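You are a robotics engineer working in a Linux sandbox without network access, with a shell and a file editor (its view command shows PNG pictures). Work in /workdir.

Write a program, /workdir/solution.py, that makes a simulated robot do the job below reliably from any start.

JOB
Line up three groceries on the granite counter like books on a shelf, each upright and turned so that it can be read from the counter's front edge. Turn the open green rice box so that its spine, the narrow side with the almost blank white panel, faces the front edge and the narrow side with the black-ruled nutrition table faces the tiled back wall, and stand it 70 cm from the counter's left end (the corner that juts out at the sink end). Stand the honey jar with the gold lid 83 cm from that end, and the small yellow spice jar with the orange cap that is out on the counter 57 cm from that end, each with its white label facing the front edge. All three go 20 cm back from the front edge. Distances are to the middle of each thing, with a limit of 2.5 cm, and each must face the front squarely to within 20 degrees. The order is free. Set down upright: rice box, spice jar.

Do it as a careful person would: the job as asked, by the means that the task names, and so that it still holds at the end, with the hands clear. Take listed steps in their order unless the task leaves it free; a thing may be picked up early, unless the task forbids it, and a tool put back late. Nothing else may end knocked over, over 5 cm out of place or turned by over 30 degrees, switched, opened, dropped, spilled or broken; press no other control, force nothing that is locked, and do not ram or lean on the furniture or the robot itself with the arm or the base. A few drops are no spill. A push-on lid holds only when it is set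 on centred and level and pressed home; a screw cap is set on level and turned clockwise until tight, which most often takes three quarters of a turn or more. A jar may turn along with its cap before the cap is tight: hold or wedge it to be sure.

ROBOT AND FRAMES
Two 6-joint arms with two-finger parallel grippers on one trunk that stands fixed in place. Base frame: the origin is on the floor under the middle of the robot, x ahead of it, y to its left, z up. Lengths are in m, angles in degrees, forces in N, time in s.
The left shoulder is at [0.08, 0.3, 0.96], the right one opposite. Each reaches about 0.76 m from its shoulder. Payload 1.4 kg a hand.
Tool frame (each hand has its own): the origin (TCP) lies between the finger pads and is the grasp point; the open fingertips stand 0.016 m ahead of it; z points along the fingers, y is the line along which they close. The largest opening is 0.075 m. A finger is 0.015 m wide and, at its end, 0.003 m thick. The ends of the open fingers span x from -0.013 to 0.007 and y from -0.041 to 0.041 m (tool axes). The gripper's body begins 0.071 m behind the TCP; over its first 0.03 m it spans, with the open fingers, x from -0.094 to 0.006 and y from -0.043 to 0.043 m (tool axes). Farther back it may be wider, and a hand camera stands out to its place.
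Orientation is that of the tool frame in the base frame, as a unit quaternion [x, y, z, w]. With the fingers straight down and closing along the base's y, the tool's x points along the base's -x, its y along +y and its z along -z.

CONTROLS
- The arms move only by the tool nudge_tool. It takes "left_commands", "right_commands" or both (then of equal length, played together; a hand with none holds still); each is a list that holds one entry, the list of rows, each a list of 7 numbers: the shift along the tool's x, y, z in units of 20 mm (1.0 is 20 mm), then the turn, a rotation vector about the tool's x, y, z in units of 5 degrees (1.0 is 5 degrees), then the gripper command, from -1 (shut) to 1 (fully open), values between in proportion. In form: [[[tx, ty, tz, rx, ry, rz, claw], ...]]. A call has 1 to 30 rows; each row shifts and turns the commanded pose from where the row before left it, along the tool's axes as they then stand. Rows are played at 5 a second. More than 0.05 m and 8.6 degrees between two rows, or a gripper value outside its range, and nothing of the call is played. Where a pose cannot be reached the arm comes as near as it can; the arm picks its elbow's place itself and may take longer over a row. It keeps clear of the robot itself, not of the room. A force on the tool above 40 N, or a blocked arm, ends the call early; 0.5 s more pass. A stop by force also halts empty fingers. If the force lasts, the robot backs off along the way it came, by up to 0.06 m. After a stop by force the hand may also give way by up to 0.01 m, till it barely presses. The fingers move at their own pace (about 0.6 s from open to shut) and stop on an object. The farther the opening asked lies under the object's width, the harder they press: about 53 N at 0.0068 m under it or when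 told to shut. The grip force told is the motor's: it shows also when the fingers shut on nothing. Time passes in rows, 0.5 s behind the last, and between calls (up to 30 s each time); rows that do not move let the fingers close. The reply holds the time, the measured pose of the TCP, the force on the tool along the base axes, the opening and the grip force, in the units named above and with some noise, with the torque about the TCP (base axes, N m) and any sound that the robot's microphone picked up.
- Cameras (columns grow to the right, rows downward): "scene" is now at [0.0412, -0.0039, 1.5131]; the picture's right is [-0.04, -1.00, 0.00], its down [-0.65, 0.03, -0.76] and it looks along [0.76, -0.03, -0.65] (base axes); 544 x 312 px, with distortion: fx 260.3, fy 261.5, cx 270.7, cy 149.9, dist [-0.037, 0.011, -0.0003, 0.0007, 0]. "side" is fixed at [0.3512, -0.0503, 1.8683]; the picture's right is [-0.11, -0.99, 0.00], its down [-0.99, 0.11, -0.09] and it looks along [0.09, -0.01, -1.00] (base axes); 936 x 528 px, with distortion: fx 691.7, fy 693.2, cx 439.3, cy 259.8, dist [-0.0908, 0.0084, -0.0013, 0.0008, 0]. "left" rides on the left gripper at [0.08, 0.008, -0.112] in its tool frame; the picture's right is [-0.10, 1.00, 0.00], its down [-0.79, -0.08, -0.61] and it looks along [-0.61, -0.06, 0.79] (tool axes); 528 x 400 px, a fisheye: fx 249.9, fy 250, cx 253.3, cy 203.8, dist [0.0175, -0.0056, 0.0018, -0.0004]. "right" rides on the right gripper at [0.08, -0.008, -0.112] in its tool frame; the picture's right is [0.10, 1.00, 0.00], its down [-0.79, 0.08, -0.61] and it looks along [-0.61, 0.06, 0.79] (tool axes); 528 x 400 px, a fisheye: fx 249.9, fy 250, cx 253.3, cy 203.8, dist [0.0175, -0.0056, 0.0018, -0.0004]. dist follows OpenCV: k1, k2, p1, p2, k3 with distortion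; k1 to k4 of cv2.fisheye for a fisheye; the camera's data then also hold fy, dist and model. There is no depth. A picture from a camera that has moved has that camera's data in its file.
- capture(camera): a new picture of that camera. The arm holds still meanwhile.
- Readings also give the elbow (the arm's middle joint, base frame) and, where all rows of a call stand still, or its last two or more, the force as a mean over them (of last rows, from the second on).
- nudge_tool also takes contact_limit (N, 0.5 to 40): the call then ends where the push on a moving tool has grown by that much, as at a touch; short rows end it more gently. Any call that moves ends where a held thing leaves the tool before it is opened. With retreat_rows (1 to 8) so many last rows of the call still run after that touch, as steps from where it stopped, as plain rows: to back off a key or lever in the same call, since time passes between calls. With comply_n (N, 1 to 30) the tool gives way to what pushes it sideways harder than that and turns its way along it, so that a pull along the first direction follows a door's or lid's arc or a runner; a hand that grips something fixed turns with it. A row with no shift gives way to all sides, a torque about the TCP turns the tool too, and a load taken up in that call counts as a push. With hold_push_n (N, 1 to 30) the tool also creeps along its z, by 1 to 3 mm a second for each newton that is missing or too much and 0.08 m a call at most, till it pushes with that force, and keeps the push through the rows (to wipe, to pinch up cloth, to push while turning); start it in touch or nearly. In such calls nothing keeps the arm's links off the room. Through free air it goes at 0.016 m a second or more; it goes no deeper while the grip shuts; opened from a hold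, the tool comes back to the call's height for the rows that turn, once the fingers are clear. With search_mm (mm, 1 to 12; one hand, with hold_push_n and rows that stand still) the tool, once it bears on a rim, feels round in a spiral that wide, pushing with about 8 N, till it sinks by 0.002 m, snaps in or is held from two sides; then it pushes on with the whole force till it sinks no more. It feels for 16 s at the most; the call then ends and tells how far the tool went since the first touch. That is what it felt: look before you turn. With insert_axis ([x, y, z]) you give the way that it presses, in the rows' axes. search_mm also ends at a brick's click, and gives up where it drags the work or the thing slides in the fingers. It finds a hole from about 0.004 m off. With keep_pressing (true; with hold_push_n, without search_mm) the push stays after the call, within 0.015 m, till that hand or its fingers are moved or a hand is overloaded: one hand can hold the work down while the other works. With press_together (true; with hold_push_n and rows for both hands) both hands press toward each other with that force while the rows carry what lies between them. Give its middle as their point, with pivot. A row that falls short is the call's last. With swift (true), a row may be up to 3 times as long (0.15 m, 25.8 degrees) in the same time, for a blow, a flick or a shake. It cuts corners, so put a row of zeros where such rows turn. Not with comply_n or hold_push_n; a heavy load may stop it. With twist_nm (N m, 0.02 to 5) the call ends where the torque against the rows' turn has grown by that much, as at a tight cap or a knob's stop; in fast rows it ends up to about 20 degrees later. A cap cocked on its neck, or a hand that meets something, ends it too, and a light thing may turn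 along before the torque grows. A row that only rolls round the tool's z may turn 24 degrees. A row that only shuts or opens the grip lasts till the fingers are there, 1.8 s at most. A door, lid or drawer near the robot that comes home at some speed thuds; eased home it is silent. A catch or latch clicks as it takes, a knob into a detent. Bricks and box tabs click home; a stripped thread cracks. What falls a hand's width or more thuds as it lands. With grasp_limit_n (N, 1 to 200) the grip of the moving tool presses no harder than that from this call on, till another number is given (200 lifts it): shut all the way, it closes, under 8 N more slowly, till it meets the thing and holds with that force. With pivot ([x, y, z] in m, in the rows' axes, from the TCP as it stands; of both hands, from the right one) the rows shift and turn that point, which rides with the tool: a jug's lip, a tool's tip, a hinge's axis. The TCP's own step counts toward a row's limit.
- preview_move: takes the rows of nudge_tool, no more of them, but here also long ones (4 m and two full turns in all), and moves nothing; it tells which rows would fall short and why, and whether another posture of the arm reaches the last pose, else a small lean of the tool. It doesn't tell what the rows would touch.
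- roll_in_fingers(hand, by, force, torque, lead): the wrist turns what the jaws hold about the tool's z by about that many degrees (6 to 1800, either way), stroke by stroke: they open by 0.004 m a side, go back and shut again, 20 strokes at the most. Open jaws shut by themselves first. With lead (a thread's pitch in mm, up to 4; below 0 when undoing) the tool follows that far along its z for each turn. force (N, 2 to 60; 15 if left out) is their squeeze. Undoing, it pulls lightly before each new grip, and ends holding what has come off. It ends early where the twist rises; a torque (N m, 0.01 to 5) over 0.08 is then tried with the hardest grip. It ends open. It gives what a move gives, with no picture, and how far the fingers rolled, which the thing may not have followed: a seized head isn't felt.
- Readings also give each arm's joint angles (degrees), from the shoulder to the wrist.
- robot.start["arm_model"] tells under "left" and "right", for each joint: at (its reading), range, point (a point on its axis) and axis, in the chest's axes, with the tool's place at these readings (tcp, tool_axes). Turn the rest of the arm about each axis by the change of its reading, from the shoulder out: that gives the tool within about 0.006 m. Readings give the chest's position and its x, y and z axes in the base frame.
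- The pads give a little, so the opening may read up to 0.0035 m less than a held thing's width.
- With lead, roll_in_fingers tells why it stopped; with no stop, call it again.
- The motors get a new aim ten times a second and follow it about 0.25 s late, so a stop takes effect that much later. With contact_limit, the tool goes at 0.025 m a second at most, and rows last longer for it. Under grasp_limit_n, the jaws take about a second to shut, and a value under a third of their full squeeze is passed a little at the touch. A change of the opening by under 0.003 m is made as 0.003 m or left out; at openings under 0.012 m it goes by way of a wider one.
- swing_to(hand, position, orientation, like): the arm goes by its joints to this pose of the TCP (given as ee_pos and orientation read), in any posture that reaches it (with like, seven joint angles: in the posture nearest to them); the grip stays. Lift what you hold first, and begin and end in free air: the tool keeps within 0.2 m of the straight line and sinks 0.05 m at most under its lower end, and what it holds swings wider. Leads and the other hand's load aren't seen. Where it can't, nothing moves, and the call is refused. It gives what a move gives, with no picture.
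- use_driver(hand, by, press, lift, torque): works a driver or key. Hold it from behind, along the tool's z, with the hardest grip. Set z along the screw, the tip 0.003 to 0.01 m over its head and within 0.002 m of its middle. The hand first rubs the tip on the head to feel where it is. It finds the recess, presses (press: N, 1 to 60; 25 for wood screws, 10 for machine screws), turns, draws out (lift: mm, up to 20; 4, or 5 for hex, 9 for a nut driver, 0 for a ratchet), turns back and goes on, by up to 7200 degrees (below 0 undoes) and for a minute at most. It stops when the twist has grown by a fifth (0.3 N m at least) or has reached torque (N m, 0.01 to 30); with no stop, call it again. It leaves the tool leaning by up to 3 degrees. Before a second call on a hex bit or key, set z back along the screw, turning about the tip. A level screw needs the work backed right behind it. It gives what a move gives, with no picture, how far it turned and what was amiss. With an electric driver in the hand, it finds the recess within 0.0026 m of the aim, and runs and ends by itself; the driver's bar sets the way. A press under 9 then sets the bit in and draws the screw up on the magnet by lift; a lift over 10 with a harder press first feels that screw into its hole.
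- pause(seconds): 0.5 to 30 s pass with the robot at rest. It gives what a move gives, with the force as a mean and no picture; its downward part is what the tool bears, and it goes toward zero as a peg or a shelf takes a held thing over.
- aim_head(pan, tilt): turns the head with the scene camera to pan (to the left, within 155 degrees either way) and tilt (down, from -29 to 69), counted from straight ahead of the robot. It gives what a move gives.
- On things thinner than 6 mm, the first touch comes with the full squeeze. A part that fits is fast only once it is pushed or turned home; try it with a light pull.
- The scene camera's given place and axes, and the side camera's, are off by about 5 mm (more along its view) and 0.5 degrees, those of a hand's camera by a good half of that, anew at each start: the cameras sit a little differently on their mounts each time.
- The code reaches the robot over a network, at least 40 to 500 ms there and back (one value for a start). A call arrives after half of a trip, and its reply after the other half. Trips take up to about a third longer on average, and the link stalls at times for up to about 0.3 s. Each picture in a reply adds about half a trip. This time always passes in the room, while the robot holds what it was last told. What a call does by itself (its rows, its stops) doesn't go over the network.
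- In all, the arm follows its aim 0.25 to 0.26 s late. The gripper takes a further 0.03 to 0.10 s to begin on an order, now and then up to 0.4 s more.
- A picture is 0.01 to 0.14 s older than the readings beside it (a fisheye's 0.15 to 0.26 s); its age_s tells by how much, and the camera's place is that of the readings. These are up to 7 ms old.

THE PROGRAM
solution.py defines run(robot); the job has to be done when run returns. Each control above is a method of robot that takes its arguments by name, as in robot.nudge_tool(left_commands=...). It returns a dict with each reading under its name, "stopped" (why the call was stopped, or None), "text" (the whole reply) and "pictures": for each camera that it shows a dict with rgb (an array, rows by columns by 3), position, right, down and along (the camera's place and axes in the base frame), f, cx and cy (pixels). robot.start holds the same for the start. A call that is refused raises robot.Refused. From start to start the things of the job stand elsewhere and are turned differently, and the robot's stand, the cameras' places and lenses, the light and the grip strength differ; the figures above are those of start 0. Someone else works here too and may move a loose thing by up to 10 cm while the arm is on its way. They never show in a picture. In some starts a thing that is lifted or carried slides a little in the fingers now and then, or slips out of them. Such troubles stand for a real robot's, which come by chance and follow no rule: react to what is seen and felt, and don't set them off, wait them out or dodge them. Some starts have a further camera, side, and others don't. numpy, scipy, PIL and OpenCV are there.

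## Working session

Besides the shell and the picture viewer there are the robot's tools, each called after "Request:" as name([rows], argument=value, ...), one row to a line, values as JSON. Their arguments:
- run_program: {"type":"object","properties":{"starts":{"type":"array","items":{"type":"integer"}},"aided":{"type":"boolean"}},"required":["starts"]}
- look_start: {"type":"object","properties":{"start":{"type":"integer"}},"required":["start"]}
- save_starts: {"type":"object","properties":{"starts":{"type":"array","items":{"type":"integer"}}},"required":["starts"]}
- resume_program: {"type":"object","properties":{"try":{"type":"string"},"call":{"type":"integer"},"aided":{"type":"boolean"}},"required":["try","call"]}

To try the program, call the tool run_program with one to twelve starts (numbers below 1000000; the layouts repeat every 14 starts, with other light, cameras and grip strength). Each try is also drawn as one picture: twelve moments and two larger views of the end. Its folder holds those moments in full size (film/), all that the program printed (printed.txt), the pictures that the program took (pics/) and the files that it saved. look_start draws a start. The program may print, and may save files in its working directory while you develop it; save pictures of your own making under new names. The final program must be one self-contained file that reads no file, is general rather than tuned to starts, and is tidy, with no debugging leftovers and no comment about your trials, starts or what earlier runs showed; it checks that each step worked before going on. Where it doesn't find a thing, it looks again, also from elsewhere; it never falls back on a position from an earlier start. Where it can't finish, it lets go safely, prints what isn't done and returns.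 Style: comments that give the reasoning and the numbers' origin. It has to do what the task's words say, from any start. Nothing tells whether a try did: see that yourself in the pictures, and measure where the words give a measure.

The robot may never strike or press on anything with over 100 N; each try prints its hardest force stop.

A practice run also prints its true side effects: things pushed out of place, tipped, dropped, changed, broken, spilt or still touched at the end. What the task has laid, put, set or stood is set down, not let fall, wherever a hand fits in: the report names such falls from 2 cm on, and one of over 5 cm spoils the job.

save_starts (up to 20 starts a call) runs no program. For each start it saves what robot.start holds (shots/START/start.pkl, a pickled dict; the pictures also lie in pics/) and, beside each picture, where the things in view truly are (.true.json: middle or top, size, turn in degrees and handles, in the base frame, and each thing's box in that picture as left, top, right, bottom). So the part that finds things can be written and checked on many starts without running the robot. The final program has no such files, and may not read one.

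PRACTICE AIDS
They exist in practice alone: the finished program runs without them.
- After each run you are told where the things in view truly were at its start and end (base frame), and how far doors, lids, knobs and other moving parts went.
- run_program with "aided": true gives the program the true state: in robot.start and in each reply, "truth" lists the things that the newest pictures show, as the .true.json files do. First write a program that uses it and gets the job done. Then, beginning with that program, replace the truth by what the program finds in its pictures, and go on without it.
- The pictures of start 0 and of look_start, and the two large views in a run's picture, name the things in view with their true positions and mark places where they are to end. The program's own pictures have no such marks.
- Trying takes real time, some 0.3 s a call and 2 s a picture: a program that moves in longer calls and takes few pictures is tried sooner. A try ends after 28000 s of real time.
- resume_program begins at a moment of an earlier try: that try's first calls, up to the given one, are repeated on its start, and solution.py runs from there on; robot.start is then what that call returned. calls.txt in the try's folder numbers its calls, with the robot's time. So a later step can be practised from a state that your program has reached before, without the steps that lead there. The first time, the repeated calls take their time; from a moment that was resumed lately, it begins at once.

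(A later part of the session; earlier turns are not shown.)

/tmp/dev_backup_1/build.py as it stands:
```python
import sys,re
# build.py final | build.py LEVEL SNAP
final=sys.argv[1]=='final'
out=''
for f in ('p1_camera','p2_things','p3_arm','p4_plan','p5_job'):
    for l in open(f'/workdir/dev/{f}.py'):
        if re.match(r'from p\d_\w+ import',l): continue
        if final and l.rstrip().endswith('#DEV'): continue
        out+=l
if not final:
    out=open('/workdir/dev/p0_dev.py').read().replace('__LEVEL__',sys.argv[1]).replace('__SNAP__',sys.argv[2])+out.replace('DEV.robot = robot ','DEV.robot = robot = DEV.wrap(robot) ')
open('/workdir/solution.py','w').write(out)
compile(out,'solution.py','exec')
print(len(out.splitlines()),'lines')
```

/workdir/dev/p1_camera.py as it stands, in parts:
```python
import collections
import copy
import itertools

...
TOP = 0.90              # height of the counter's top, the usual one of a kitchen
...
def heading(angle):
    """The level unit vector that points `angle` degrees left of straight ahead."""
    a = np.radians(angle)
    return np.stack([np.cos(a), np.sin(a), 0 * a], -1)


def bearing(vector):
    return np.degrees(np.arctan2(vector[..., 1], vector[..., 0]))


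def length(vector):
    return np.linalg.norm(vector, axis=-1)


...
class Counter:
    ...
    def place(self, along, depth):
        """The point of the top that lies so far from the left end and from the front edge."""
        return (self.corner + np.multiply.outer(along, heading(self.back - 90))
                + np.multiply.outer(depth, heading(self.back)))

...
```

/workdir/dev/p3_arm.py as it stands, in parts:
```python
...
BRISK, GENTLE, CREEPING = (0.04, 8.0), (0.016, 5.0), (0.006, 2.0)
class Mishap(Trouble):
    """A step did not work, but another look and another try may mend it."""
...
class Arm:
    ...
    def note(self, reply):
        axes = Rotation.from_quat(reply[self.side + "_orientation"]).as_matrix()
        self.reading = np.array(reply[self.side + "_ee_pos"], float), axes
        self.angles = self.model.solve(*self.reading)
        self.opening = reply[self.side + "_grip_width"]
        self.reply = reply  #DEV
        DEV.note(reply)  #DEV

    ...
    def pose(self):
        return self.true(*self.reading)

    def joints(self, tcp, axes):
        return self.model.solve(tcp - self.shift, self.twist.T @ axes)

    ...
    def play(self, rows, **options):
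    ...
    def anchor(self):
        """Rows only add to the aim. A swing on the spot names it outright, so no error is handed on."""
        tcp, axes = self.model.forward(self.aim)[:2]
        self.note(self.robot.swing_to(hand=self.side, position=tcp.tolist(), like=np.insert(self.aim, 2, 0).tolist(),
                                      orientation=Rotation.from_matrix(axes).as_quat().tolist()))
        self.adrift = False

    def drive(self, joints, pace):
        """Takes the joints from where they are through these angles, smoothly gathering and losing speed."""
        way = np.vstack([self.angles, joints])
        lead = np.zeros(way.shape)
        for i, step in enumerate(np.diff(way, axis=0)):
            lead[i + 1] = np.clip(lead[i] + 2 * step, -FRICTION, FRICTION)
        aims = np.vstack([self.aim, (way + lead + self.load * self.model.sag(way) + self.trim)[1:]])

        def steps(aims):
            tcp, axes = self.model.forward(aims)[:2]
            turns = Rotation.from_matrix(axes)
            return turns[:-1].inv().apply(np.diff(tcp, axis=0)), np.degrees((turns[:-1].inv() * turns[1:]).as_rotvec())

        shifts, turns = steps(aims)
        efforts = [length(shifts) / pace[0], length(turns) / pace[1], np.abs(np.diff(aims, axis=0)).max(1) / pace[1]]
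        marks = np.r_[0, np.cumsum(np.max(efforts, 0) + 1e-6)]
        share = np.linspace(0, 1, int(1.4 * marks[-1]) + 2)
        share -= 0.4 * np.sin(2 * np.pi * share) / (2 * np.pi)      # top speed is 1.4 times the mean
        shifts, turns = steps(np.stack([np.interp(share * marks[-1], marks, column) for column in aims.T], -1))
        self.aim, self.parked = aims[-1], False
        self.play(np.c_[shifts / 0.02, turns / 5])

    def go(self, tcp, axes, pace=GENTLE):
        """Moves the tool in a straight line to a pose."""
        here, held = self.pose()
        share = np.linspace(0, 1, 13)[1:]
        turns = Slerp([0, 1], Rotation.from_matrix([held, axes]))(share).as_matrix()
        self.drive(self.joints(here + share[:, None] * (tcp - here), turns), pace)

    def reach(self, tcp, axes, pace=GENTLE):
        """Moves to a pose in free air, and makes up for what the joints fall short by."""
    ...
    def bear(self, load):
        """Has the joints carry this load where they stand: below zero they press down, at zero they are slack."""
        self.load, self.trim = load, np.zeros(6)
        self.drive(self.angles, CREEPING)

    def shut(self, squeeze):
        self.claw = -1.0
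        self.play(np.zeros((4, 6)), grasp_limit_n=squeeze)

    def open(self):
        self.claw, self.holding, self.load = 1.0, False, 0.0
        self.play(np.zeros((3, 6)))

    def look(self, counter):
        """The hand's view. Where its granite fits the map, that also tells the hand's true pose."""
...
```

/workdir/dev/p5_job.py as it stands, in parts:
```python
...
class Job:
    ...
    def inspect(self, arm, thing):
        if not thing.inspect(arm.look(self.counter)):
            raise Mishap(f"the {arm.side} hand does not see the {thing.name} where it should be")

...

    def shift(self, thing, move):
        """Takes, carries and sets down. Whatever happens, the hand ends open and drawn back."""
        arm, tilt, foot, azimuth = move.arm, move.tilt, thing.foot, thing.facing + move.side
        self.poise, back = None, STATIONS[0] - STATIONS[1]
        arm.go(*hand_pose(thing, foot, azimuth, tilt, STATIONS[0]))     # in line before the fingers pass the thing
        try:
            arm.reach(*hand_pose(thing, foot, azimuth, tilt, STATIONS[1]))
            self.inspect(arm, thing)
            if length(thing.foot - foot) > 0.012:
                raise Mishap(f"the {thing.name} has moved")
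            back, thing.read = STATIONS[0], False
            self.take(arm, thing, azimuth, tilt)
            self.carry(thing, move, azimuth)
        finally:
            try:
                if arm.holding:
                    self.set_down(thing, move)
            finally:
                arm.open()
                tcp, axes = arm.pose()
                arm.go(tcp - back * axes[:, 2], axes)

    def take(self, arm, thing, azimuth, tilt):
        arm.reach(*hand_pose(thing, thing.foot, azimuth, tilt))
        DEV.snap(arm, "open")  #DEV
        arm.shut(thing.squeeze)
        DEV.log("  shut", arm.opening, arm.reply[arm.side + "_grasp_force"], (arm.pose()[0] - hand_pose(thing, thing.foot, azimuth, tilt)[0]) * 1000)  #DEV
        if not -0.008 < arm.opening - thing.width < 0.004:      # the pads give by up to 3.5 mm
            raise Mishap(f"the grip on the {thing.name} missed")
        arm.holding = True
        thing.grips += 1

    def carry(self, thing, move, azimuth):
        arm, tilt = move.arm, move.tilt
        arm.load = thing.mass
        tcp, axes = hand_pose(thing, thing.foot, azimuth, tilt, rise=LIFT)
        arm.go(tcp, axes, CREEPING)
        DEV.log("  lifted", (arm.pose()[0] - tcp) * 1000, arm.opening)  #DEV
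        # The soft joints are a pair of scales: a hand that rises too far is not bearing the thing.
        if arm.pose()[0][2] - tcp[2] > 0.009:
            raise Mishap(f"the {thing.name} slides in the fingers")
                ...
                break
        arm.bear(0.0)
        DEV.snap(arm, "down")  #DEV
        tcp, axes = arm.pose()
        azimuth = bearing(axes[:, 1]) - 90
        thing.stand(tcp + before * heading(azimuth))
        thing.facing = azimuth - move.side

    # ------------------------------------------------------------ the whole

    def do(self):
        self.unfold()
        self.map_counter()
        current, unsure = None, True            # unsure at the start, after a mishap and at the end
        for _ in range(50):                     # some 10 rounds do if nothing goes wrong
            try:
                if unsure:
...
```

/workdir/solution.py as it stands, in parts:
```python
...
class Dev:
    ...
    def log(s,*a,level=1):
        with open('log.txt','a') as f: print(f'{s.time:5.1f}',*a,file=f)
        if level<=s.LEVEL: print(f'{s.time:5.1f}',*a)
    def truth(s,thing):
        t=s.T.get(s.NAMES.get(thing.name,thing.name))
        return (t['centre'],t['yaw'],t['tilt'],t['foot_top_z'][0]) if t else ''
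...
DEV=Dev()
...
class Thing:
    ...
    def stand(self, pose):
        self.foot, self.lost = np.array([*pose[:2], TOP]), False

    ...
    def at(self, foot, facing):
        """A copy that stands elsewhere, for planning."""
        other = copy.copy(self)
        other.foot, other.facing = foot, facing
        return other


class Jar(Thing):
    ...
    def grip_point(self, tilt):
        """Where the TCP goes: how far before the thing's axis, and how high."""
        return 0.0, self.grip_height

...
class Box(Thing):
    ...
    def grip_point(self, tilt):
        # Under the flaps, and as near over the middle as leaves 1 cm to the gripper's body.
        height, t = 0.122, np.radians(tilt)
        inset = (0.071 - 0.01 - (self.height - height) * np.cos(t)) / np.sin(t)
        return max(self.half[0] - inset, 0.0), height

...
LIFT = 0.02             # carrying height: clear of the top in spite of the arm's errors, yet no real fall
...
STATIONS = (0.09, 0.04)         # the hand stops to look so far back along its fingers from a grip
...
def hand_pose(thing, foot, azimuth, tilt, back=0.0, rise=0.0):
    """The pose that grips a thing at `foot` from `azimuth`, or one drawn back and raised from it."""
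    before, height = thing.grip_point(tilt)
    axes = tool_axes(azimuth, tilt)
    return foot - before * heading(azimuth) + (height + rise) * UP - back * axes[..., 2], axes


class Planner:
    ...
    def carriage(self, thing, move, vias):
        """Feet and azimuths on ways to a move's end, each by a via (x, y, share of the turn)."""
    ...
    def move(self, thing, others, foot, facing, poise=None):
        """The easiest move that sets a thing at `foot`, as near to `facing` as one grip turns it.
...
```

View /tmp/m.png

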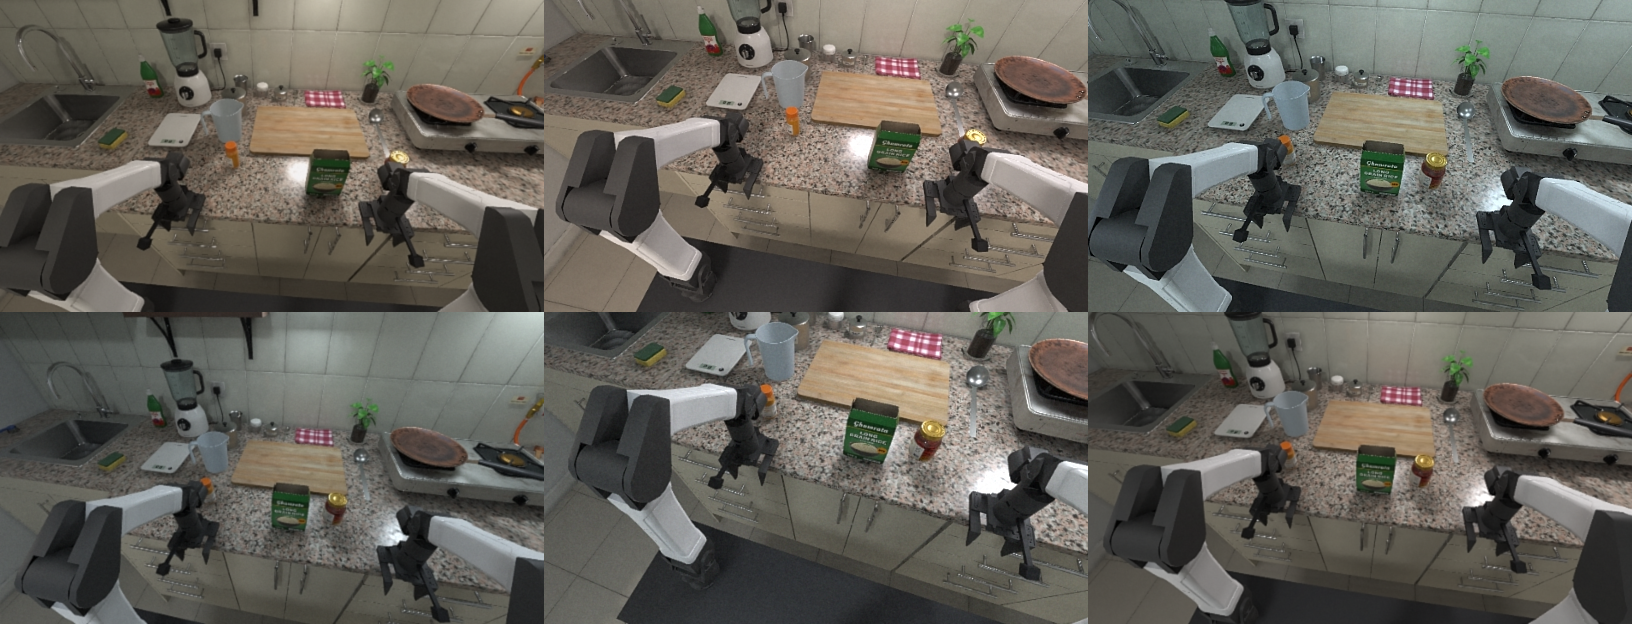

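```bash
cd /workdir/dev; python3 - <<'E'
def sub(f,a,b):
    s=open(f).read(); assert s.count(a)==1,(f,a,s.count(a)); open(f,'w').write(s.replace(a,b))
s=open('p5_job.py').read()
a=s.index('    def shift(self'); b=s.index('    # ------------------------------------------------------------ the whole')
s=s[:a]+'''    def shift(self, thing, move):
        """Takes, carries and sets down. Whatever happens, the hand ends open and drawn back."""
        arm, azimuth = move.arm, thing.facing + move.side
        self.poise, station = None, hand_pose(thing, thing.foot, azimuth, move.tilt, STATIONS[0])
        arm.go(*station)                        # in line, before the fingers pass the thing's sides
        try:
            self.take(arm, thing, azimuth, move.tilt)
        except Mishap:
            arm.open()
            arm.go(*station)
            raise
        try:
            self.carry(thing, move, azimuth)
        finally:
            self.release(thing, move)

    def take(self, arm, thing, azimuth, tilt):
        """Looks once more from close by, as the honey jar leaves the fingers only 2.5 mm a side, and grips."""
        expected = thing.foot
        arm.reach(*hand_pose(thing, expected, azimuth, tilt, STATIONS[1]))
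        self.inspect(arm, thing)
        if length(thing.foot - expected) > 0.012:               # more than two looks differ by
            raise Mishap(f"the {thing.name} has moved")
        thing.read = False
        arm.reach(*hand_pose(thing, thing.foot, azimuth, tilt))
        arm.shut(thing.squeeze)
        DEV.log("  shut", arm.opening, arm.reply[arm.side + "_grasp_force"], (arm.pose()[0] - hand_pose(thing, thing.foot, azimuth, tilt)[0]) * 1000)  #DEV
        if not -0.008 < arm.opening - thing.width < 0.004:      # the pads give by up to 3.5 mm
            raise Mishap(f"the grip on the {thing.name} missed")
        arm.holding = True
        thing.grips += 1

    def carry(self, thing, move, azimuth):
        """Lifts a gripped thing and brings it over the move's end."""
        arm, tilt = move.arm, move.tilt
        arm.load = thing.mass
        tcp, axes = hand_pose(thing, thing.foot, azimuth, tilt, rise=LIFT)
        arm.go(tcp, axes, CREEPING)
        DEV.log("  lifted", (arm.pose()[0] - tcp) * 1000, arm.opening)  #DEV
        # The soft joints are a pair of scales: half a kilogram less lets the hand rise 15 mm too far.
        if arm.pose()[0][2] - tcp[2] > 0.009:
            raise Mishap(f"the {thing.name} slides in the fingers")
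        arm.reach(tcp, axes, CREEPING)
        feet, azimuths = self.planner.carriage(thing.at(thing.foot, azimuth - move.side), move, move.via[None])
        arm.drive(arm.joints(*hand_pose(thing, feet[0], azimuths[0], tilt, rise=LIFT)), GENTLE)
        arm.look(self.counter)                  # the arm's errors change with its posture
        tcp, axes = hand_pose(thing, move.foot, azimuths[0, -1], tilt, rise=LIFT)
        DEV.log("  carried", (arm.pose()[0] - tcp) * 1000, arm.opening, DEV.truth(thing))  #DEV
        tcp[2] = max(tcp[2], arm.pose()[0][2])  # a thing that has slid hangs lower than it did
        arm.reach(tcp, axes, CREEPING)

    def release(self, thing, move):
        """Sets a thing down where it is, unless it has slipped out already, opens and draws back."""
        arm, (before, height) = move.arm, thing.grip_point(move.tilt)
        tcp, axes = arm.pose()
        azimuth = bearing(axes[:, 1]) - 90
        thing.stand(tcp + before * heading(azimuth))
        thing.facing = azimuth - move.side
        try:
            if arm.holding:
                arm.lower(TOP + height)
        finally:
            arm.open()
            tcp, axes = arm.pose()
            arm.go(tcp - STATIONS[0] * axes[:, 2], axes)

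'''+s[b:]
open('p5_job.py','w').write(s)
sub('p3_arm.py','''    def shut(self, squeeze):
''','''    def lower(self, level):
        """Lowers what is held until the TCP is at this height or no longer follows, and slackens the arm."""
        tcp, axes = self.pose()
        while tcp[2] > level and self.pose()[0][2] - tcp[2] < 0.007:    # in free air it trails by half of that
            tcp[2] = max(level, tcp[2] - 0.01)
            self.go(tcp, axes, CREEPING)
            DEV.log("  down", round((self.pose()[0][2] - level) * 1000, 1), (self.pose()[0] - tcp) * 1000, self.opening, level=2)  #DEV
        # Friction alone can hold the hand up by some millimetres. A push of 2.5 N overcomes
        # it, and is repeated until the counter stops the hand.
        for _ in range(4):
            last = self.pose()[0]
            self.bear(-0.25)
            DEV.log("  press", round((self.pose()[0][2] - level) * 1000, 1), (self.pose()[0] - last) * 1000, self.opening)  #DEV
            if last[2] - self.pose()[0][2] < 0.004:
                break
        self.bear(0.0)

    def shut(self, squeeze):
''')
sub('p3_arm.py','''        self.aim, self.parked = aims[-1], False
        self.play(np.c_[shifts / 0.02, turns / 5])
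''','''        self.parked = False
        self.play(np.c_[shifts / 0.02, turns / 5])
        self.aim = aims[-1]
''')
sub('p3_arm.py','''        self.note(self.robot.swing_to(hand=self.side, position=tcp.tolist(), like=np.insert(self.aim, 2, 0).tolist(),
                                      orientation=Rotation.from_matrix(axes).as_quat().tolist()))
        self.adrift = False
''','''        with contextlib.suppress(self.robot.Refused):           # then `trim` takes the error up meanwhile
            self.note(self.robot.swing_to(hand=self.side, position=tcp.tolist(),
                                          orientation=Rotation.from_matrix(axes).as_quat().tolist(),
                                          like=np.insert(self.aim, 2, 0).tolist()))
            self.adrift = False
''')
sub('p1_camera.py','''import collections
import copy
''','''"""Lines up the rice box, the honey jar and the spice jar on the counter, each facing its front edge.

The head measures the counter's corner and front edge and maps the speckle of its granite.
The arms' own readings are too coarse for a jar that nearly fills the fingers, so a hand
finds its true pose by matching its camera's view to that map, and measures each thing and
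reads its label from close by. A thing is gripped from the side, carried and turned just
above the top, set down by touch and measured again, until all three are seen in place.

Lengths are in m, angles in degrees, forces in N and masses in kg, all in the base frame.
A bearing, an azimuth or a facing is counted from straight ahead toward the left.
"""
import collections
import contextlib
import copy
''')
E
python3 build.py final; cp ../solution.py /tmp/final.py; awk 'length>120{print FILENAME": "FNR": "length}' /tmp/final.py; python3 -m pyflakes /tmp/final.py 2>&1 | head; sed -n '/^class Thing/,/^    def gap/p' /tmp/final.py | head -5; python3 build.py 0 0
```

```text
1357 lines
/tmp/final.py: 395: 124
/tmp/final.py: 427: 123
/tmp/final.py: 505: 121
/tmp/final.py: 661: 122
/tmp/final.py: 946: 121
/tmp/final.py: 1347: 121
python3.13: No module named pyflakes
class Thing:
    """A grocery: where its foot stands, and the bearing of the side that is to be read.

    `read` tells whether a hand's camera has confirmed that bearing since the thing last
    moved, `lost` whether the latest search for it has failed.
1429 lines
```

```bash
cd /workdir; grep -h " down " runs/01[0-4]*/log.txt | sed -E 's/.*down ([^ ]+) \[ *([^ ]+) +([^ ]+) +([^] ]+).*/\1 \4/' | python3 -c "
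import sys,numpy as np
A=np.array([[float(x) for x in l.split()] for l in sys.stdin]); B=A[(A[:,0]>9)]; print('free-air lag',np.percentile(B[:,1],[5,50,90,97,100]))"; grep -h "lifted" runs/01[0-4]*/log.txt | sed -E 's/.*\[ *([^ ]+) +([^ ]+) +([^] ]+).*/\3/' | sort -n | tail -8 | tr '\n' ' '; grep -h "STOP" runs/00*/log.txt runs/01*/log.txt 2>/dev/null | head; grep -l "left the tool" runs/*/printed.txt
```

```text
free-air lag [-1.     2.2    5.94   9.844 11.2  ]
0.632 1.389 1.486 1.516 2.427 3.624 13.239 13.512 runs/009_start5/printed.txt
```

```bash
cd /workdir && ls && ls dev && wc -l dev/p*.py && cat dev/build.py && cat dev/p1_camera.py
```

```text
__pycache__
dev
pics
runs
shots
solution.py
start0
build.py
collect_main.py
data.py
ev.sh
exp1.py
fault1.py
fault2.py
head.py
k2.py
kin.py
loc1.pkl
loc14.pkl
loc18.pkl
loc2.pkl
loc20.pkl
loc22.pkl
loc24.pkl
loc25.pkl
loc27.pkl
loc3.pkl
mont.py
ov.py
p0_dev.py
p1_camera.py
p2_things.py
p3_arm.py
p4_plan.py
p5_job.py
reach.py
summ.py
t.py
t2.py
t3.py
t_box.py
t_box2.py
t_corner.py
t_corner2.py
t_corner3.py
t_counter.py
t_dbg.py
t_delta.py
t_delta2.py
t_find.py
t_jar.py
t_light.py
t_loc.py
t_look.py
t_map.py
t_plan.py
t_plan2.py
v1.py
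v10.py
v11.py
v2.py
v3.py
v4.py
v5.py
v6.py
v7.py
v8.py
v9.py
   44 dev/p0_dev.py
  328 dev/p1_camera.py
  340 dev/p2_things.py
  267 dev/p3_arm.py
  119 dev/p4_plan.py
  335 dev/p5_job.py
 1433 total
import sys,re
# build.py final | build.py LEVEL SNAP
final=sys.argv[1]=='final'
out=''
for f in ('p1_camera','p2_things','p3_arm','p4_plan','p5_job'):
    for l in open(f'/workdir/dev/{f}.py'):
        if re.match(r'from p\d_\w+ import',l): continue
        if final and l.rstrip().endswith('#DEV'): continue
        out+=l
if not final:
    out=open('/workdir/dev/p0_dev.py').read().replace('__LEVEL__',sys.argv[1]).replace('__SNAP__',sys.argv[2])+out.replace('DEV.robot = robot ','DEV.robot = robot = DEV.wrap(robot) ')
open('/workdir/solution.py','w').write(out)
compile(out,'solution.py','exec')
print(len(out.splitlines()),'lines')
"""Lines up the rice box, the honey jar and the spice jar on the counter, each facing its front edge.

The head measures the counter's corner and front edge and maps the speckle of its granite.
The arms' own readings are too coarse for a jar that nearly fills the fingers, so a hand
finds its true pose by matching its camera's view to that map, and measures each thing and
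reads its label from close by. A thing is gripped from the side, carried and turned just
above the top, set down by touch and measured again, until all three are seen in place.

Lengths are in m, angles in degrees, forces in N and masses in kg, all in the base frame.
A bearing, an azimuth or a facing is counted from straight ahead toward the left.
"""
import collections
import contextlib
import copy
import itertools

import cv2
import numpy as np
from scipy.optimize import least_squares
from scipy.spatial.transform import Rotation, Slerp

TOP = 0.90              # height of the counter's top, the usual one of a kitchen
SLAB = 0.025            # thickness of the granite as its front face shows it
BARE = 0.265            # depth of the bare strip of granite; behind it lie board, scale and stove
CELL = 0.002            # cell of the counter's map, a little finer than a head camera's pixel
UP = np.array([0.0, 0.0, 1.0])


class Trouble(Exception):
    """A step did not work; the message says which."""


def wrap(angle):
    return (angle + 180.0) % 360.0 - 180.0


def heading(angle):
    """The level unit vector that points `angle` degrees left of straight ahead."""
    a = np.radians(angle)
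    return np.stack([np.cos(a), np.sin(a), 0 * a], -1)


def bearing(vector):
    return np.degrees(np.arctan2(vector[..., 1], vector[..., 0]))


def length(vector):
    return np.linalg.norm(vector, axis=-1)


def blur(image, sigma):
    return cv2.GaussianBlur(image, (0, 0), sigma)


# ---------------------------------------------------------------- cameras and the counter

class View:
    """One picture with its camera's model and place."""

    def __init__(self, picture):
        self.rgb = np.asarray(picture["rgb"], np.float32)
        self.position = np.array(picture["position"], float)
        columns = np.array([picture[name] for name in ("right", "down", "along")]).T
        self.axes = Rotation.from_matrix(columns).as_matrix()
        self.focal = np.array([picture["f"], picture.get("fy", picture["f"])])
        self.centre = np.array([picture["cx"], picture["cy"]])
        self.dist = np.r_[picture.get("dist", []), np.zeros(5)]
        self.fisheye = picture.get("model") == "fisheye"

    def moved(self, change):
        """This view with its camera shifted and turned (m, rad) in its own axes."""
        view = copy.copy(self)
        view.position = self.position + self.axes @ change[:3]
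        view.axes = self.axes @ Rotation.from_rotvec(change[3:]).as_matrix()
        return view

    def rays(self, points):
        return (points - self.position) @ self.axes

    def ground(self, rays):
        """Where rays, given in the camera's axes, meet the plane of the counter."""
        way = rays @ self.axes.T
        return self.position + way * ((TOP - self.position[2]) / way[:, 2:])

    def project(self, points):
        """Pixels of points, and whether each lies in the picture (OpenCV's lens models)."""
        p, k = self.rays(points), self.dist
        if self.fisheye:
            r = np.hypot(p[..., 0], p[..., 1]) + 1e-12
            t = np.arctan2(r, p[..., 2])
            t2 = t * t
            xy = p[..., :2] * (t * (1 + t2 * (k[0] + t2 * (k[1] + t2 * (k[2] + t2 * k[3])))) / r)[..., None]
            seen = t < 1.03                     # the image circle ends at 60 degrees
        else:
            x, y = (p[..., i] / np.maximum(p[..., 2], 1e-6) for i in (0, 1))
            r2 = np.minimum(x * x + y * y, 3.0)  # beyond the corners the polynomial folds back
            gain = 1 + r2 * (k[0] + r2 * (k[1] + r2 * k[4]))
            xy = np.stack([x * gain + 2 * k[2] * x * y + k[3] * (r2 + 2 * x * x),
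                           y * gain + 2 * k[3] * x * y + k[2] * (r2 + 2 * y * y)], -1)
            seen = r2 < 3.0
        pixel = xy * self.focal + self.centre
        height, width = self.rgb.shape[:2]
        return pixel, seen & (pixel > 1).all(-1) & (pixel < [width - 2, height - 2]).all(-1)

    def sample(self, points, image=None):
        """The picture's (or a derived image's) values at points, zero outside of it."""
        image = self.rgb if image is None else image
        pixel, seen = self.project(points)
        flat = np.where(seen[..., None], pixel, -9).astype(np.float32).reshape(-1, 2)
        block = np.resize(flat, (len(flat) // 1024 + 1, 1024, 2))     # remap wants a picture's shape
        values = cv2.remap(image, block, None, cv2.INTER_LINEAR).reshape(-1, *image.shape[2:])
        return values[:len(flat)].reshape(seen.shape + image.shape[2:]), seen


def ramp(value, low, high):
    return np.clip((value - low) / (high - low), 0, 1)


def hues(colour):
    """Log ratios red/green and green/blue, which shade does not change."""
    r, g, b = np.moveaxis(np.log(colour + 0.03), -1, 0)
    return r - g, g - b


def colour_classes(colour):
    """How much each pixel looks like a part of the groceries (0 to 1).

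    Relative to the granite the hues are: orange cap (0.6, 0.9), turmeric (0.3, 0.9), gold
    (0.2, 0.7), honey (0.6, 0.2), green card (-0.6, 0.4), and the wooden board behind them
    (0.1, 0.2). Each ramp crosses a half about where a blurred edge does.
    """
    red, yellow = hues(colour)
    green = ramp(red, -0.06, -0.36) * ramp(yellow, -0.05, 0.1)
    return {"cap": ramp(red, 0.15, 0.45) * ramp(yellow, 0.1, 0.4) * ramp(red - 0.38 * yellow, 0.0, 0.12),
            "spice": ramp(yellow, 0.15, 0.6) * ramp(red, 0.08, 0.24),
            "gold": ramp(yellow, 0.15, 0.5) * ramp(yellow - 1.6 * red, -0.02, 0.15) * ramp(red, -0.25, -0.1),
            "honey": ramp(red, 0.12, 0.45) * ramp(red - 0.8 * yellow, 0.0, 0.15),
            "green": green,
            # Shade and sheen hide the card's hue at its foot and rims, but it stays dark in red.
            "card": 0.4 * green + 0.6 * ramp(colour[..., 0], 1.0, 0.3)}


def log_grey(view, points):
    rgb, seen = view.sample(points)
    return np.log(rgb.mean(-1) + 15), seen      # the 15 keeps the grain of dark pixels small


def speckle(view, points):
    """The granite's grain (4 to 16 mm) as seen from above, freed of brightness and contrast."""
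    grey, seen = log_grey(view, points)
    weight = seen.astype(np.float32)

    def soft(image, sigma):
        return blur(image * weight, sigma) / (blur(weight, sigma) + 1e-6)

    grain = soft(grey, 0.9) - soft(grey, 4)
    return grain / np.sqrt(soft(grain * grain, 8) + 0.02 ** 2) * weight, seen


def match_patches(first, second, usable, points, reach, stride, least):
    """Finds 4 cm patches of one speckle image in another; gives their places in both."""
    half, found = 10, []
    first, second = (np.pad(image, half + reach) for image in (first, second))
    inner = cv2.blur(usable.astype(np.float32), (2 * half + 1,) * 2) > 0.8
    for i, j in np.argwhere(inner[::stride, ::stride]) * stride:
        patch = first[i + reach:i + reach + 2 * half + 1, j + reach:j + reach + 2 * half + 1]
        window = second[i:i + 2 * (half + reach) + 1, j:j + 2 * (half + reach) + 1]
        fit = cv2.matchTemplate(window, patch, cv2.TM_CCOEFF_NORMED)
        _, best, _, (v, u) = cv2.minMaxLoc(fit)
        if best > least and 0 < min(u, v) and max(u, v) < 2 * reach:
            before, after = fit[[u - 1, u], [v, v - 1]], fit[[u + 1, u], [v, v + 1]]
            du, dv = 0.5 * (before - after) / (before - 2 * best + after - 1e-9) + [u - reach, v - reach]
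            found.append([points[i, j], points[i, j] + du * (points[1, 0] - points[0, 0])
                          + dv * (points[0, 1] - points[0, 0])])
    return np.array(found).reshape(-1, 2, 3).transpose(1, 0, 2)


def grain_onset(views, points, before, after):
    """The row of a grid at which smooth paint gives way to granite, or None.

    The grid's rows run along the edge that is sought. Along such a row the granite
    flickers and a cupboard's front does not. Averaging the views quietens the cameras'
    grain, a second difference ignores soft shadows, and the median ignores handles.
    `before` and `after` are the numbers of rows that are compared.
    """
    samples = [log_grey(view, points) for view in views]
    count = sum(seen.all(1) for _, seen in samples)
    grey = sum(grey * seen.all(1)[:, None] for grey, seen in samples) / np.maximum(count, 1)[:, None]
    grey = cv2.blur(grey, (2, 1))
    level = np.median(np.abs(grey[:, 8:] - 2 * grey[:, 4:-4] + grey[:, :-8]), axis=1)   # grains are some 4 cells wide
    rows = [i for i in range(before, len(level) - after) if count[i - before:i + after].all()]
    if not rows:
        return None
    log = np.log(level + 0.003)
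    row = max(rows, key=lambda i: log[i:i + after].mean() - log[i - before:i].mean())
    low, high = np.median(level[row - 10:row - 2]), np.median(level[row + 2:row + 10])
    if high < 2 * low:                          # granite flickers some seven times as much as paint
        return None
    # The blurred step lies where an ideal one would give the same sum.
    return row + 5.5 - np.clip((level[row - 4:row + 6] - low) / (high - low), 0, 1).sum()


class Counter:
    """The counter's frame and a map of its granite, made from the head's views.

    The head camera's stated place is off by enough to misplace the corner by 3 cm. The
    error sits in its mount, so it is the same in every view, and only the right
    correction makes the granite of all views coincide.
    """

    def __init__(self, views):
        self.corner, self.back = np.array([0.0, 0.0, TOP]), 0.0
        self.mount = np.zeros(6)
        self.find_edges(views)
        self.calibrate(views)
        views = [view.moved(self.mount) for view in views]
        self.find_edges(views)
        self.points, self.bare = self.strip()
        grains = [speckle(view, self.points) for view in views]
        count = sum(seen.astype(np.float32) for _, seen in grains)
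        self.grain = (sum(grain for grain, _ in grains) / np.maximum(count, 1)).astype(np.float32)
        self.bare &= count > 0

    def place(self, along, depth):
        """The point of the top that lies so far from the left end and from the front edge."""
        return (self.corner + np.multiply.outer(along, heading(self.back - 90))
                + np.multiply.outer(depth, heading(self.back)))

    def measure(self, points):
        offset = points - self.corner
        return offset @ heading(self.back - 90), offset @ heading(self.back)

    def strip(self):
        """A grid over the front of the counter, and its part that holds no board or stove."""
        along, depth = np.meshgrid(np.arange(-0.04, 1.5, CELL), np.arange(-0.04, 0.34, CELL))
        return self.place(along, depth), (along > 0.01) & (depth > 0.005) & (depth < BARE)

    def find_edges(self, views):
        # The head sees the slab's front face too, so the granite ends at that face's lower edge.
        xs, marks = np.arange(0.08, 0.85, CELL), []
        for y in np.arange(-0.55, 0.56, 0.05):
            x, across = np.meshgrid(xs, y + np.arange(-0.06, 0.06, CELL), indexing="ij")
            row = grain_onset(views, np.stack([x, across, 0 * x + TOP - SLAB], -1), 25, 40)
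            if row is not None:
                marks.append([y, xs[0] + row * CELL])
        y, x = np.array(marks).reshape(-1, 2).T
        lines = [np.polyfit(y[list(pair)], x[list(pair)], 1) for pair in itertools.combinations(range(len(y)), 2)]
        on_line = max((np.abs(np.polyval(line, y) - x) < 0.004 for line in lines), key=np.sum, default=y < -9)
        if on_line.sum() < 8:
            raise Trouble("the counter's front edge was not found")
        slope, ahead = np.polyfit(y[on_line], x[on_line], 1)
        self.corner, self.back = np.array([ahead, 0.0, TOP]), -np.degrees(np.arctan(slope))
        # The corner juts out 14 cm before the sink's counter; left of it there is no granite.
        alongs = np.arange(-1.2, 0.0, CELL)
        along, depth = np.meshgrid(alongs, np.arange(0.01, 0.125, CELL), indexing="ij")
        row = grain_onset(views, self.place(along, depth), 30, 100)
        if row is None:
            raise Trouble("the counter's left end was not found")
        self.corner = self.place(alongs[0] + row * CELL, 0.0)

    def calibrate(self, views):
        points, bare = self.strip()
        for reach in (14, 3):
            now = [view.moved(self.mount) for view in views]
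            grains = [speckle(view, points) for view in now]
            pairs = []
            for i, j in itertools.combinations(range(len(now)), 2):
                usable = bare & grains[i][1] & grains[j][1]
                a, b = match_patches(grains[i][0], grains[j][0], usable, points, reach, 16, 0.7)
                pairs.append((i, now[i].rays(a), j, now[j].rays(b)))

            def misfit(mount):
                # Weighed by a patch's accuracy (0.5 mm) and the mount's stated errors.
                trial = [view.moved(mount) for view in views]
                gaps = [(trial[i].ground(a) - trial[j].ground(b))[:, :2].ravel() for i, a, j, b in pairs]
                return np.r_[np.concatenate(gaps) / 0.0005, mount[:3] / 0.005, mount[3:] / np.radians(0.5)]

            fit = least_squares(misfit, self.mount, loss="cauchy", x_scale=0.01)
            self.mount = fit.x
        if (np.abs(fit.fun) < 2).sum() < 400:
            raise Trouble("the head's views of the counter do not fit together")

    def balance(self, view):
        """Adds the view's colours relative to the granite's, which is free of light and cast."""
        points = self.points[self.bare][::7]
        rgb, seen = view.sample(points, blur(view.rgb, 3))
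        distance = np.where(seen, length(points - view.position), np.inf)
        near = seen & (distance < distance.min() + 0.25)
        granite = np.median(rgb[near], 0) if near.sum() > 30 else view.rgb.mean((0, 1))
        view.colour = (view.rgb / granite).astype(np.float32)
        view.classes = colour_classes(view.colour)
        return view

    def locate(self, view):
        """A hand camera's view, moved to where its granite fits the map; None if it doesn't."""
        ahead = view.position + 0.17 * heading(bearing(view.axes[:, 2]))
        column = int((self.measure(ahead)[0] + 0.04) / CELL)
        near = np.s_[:, max(0, column - 130):max(2, column + 130)]
        points, grain, bare = self.points[near], self.grain[near], self.bare[near]
        change, chance = np.zeros(6), np.random.default_rng(0)
        for reach in (22, 8, 3):                # 6 degrees move the granite by some 4 cm
            now = view.moved(change)
            own, seen = speckle(now, points)
            steep = now.position[2] - TOP > 0.22 * length(points - now.position)
            a, b = match_patches(own, grain, seen & steep & bare, points, reach, 6, 0.45)
            if len(a) < 15:
                return None
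            agree = np.ones(len(a), bool)
            if reach > 10:                      # a wide search has many false matches: RANSAC
                source, agree = np.c_[a[:, :2], np.ones(len(a))], ~agree
                for _ in range(500):
                    three = chance.choice(len(a), 3, replace=False)
                    warp = np.linalg.lstsq(source[three], b[three, :2], rcond=None)[0]
                    close = length(source @ warp - b[:, :2]) < 0.003
                    if np.abs(warp[:2] - np.eye(2)).max() < 0.35 and close.sum() > agree.sum():
                        agree = close
            rays, targets = now.rays(a[agree]), b[agree]

            def misfit(c):
                gaps = (view.moved(c).ground(rays) - targets)[:, :2]
                return np.r_[gaps.ravel() / 0.001, c[:3] / 0.01, c[3:] / np.radians(3.5)]

            fit = least_squares(misfit, change, x_scale=0.01, loss="cauchy" if reach < 10 else "soft_l1")
            change = fit.x
        self.inl = int((length(fit.fun[:-6].reshape(-1, 2)) < 1.5).sum()), len(a)  #DEV
        # The patches overlap twelvefold, so 60 of them are five separate ones: fewer fix no pose.
        fitting = (length(fit.fun[:-6].reshape(-1, 2)) < 1.5).sum()
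        return view.moved(change) if fitting >= max(60, 0.7 * len(a)) else None
```

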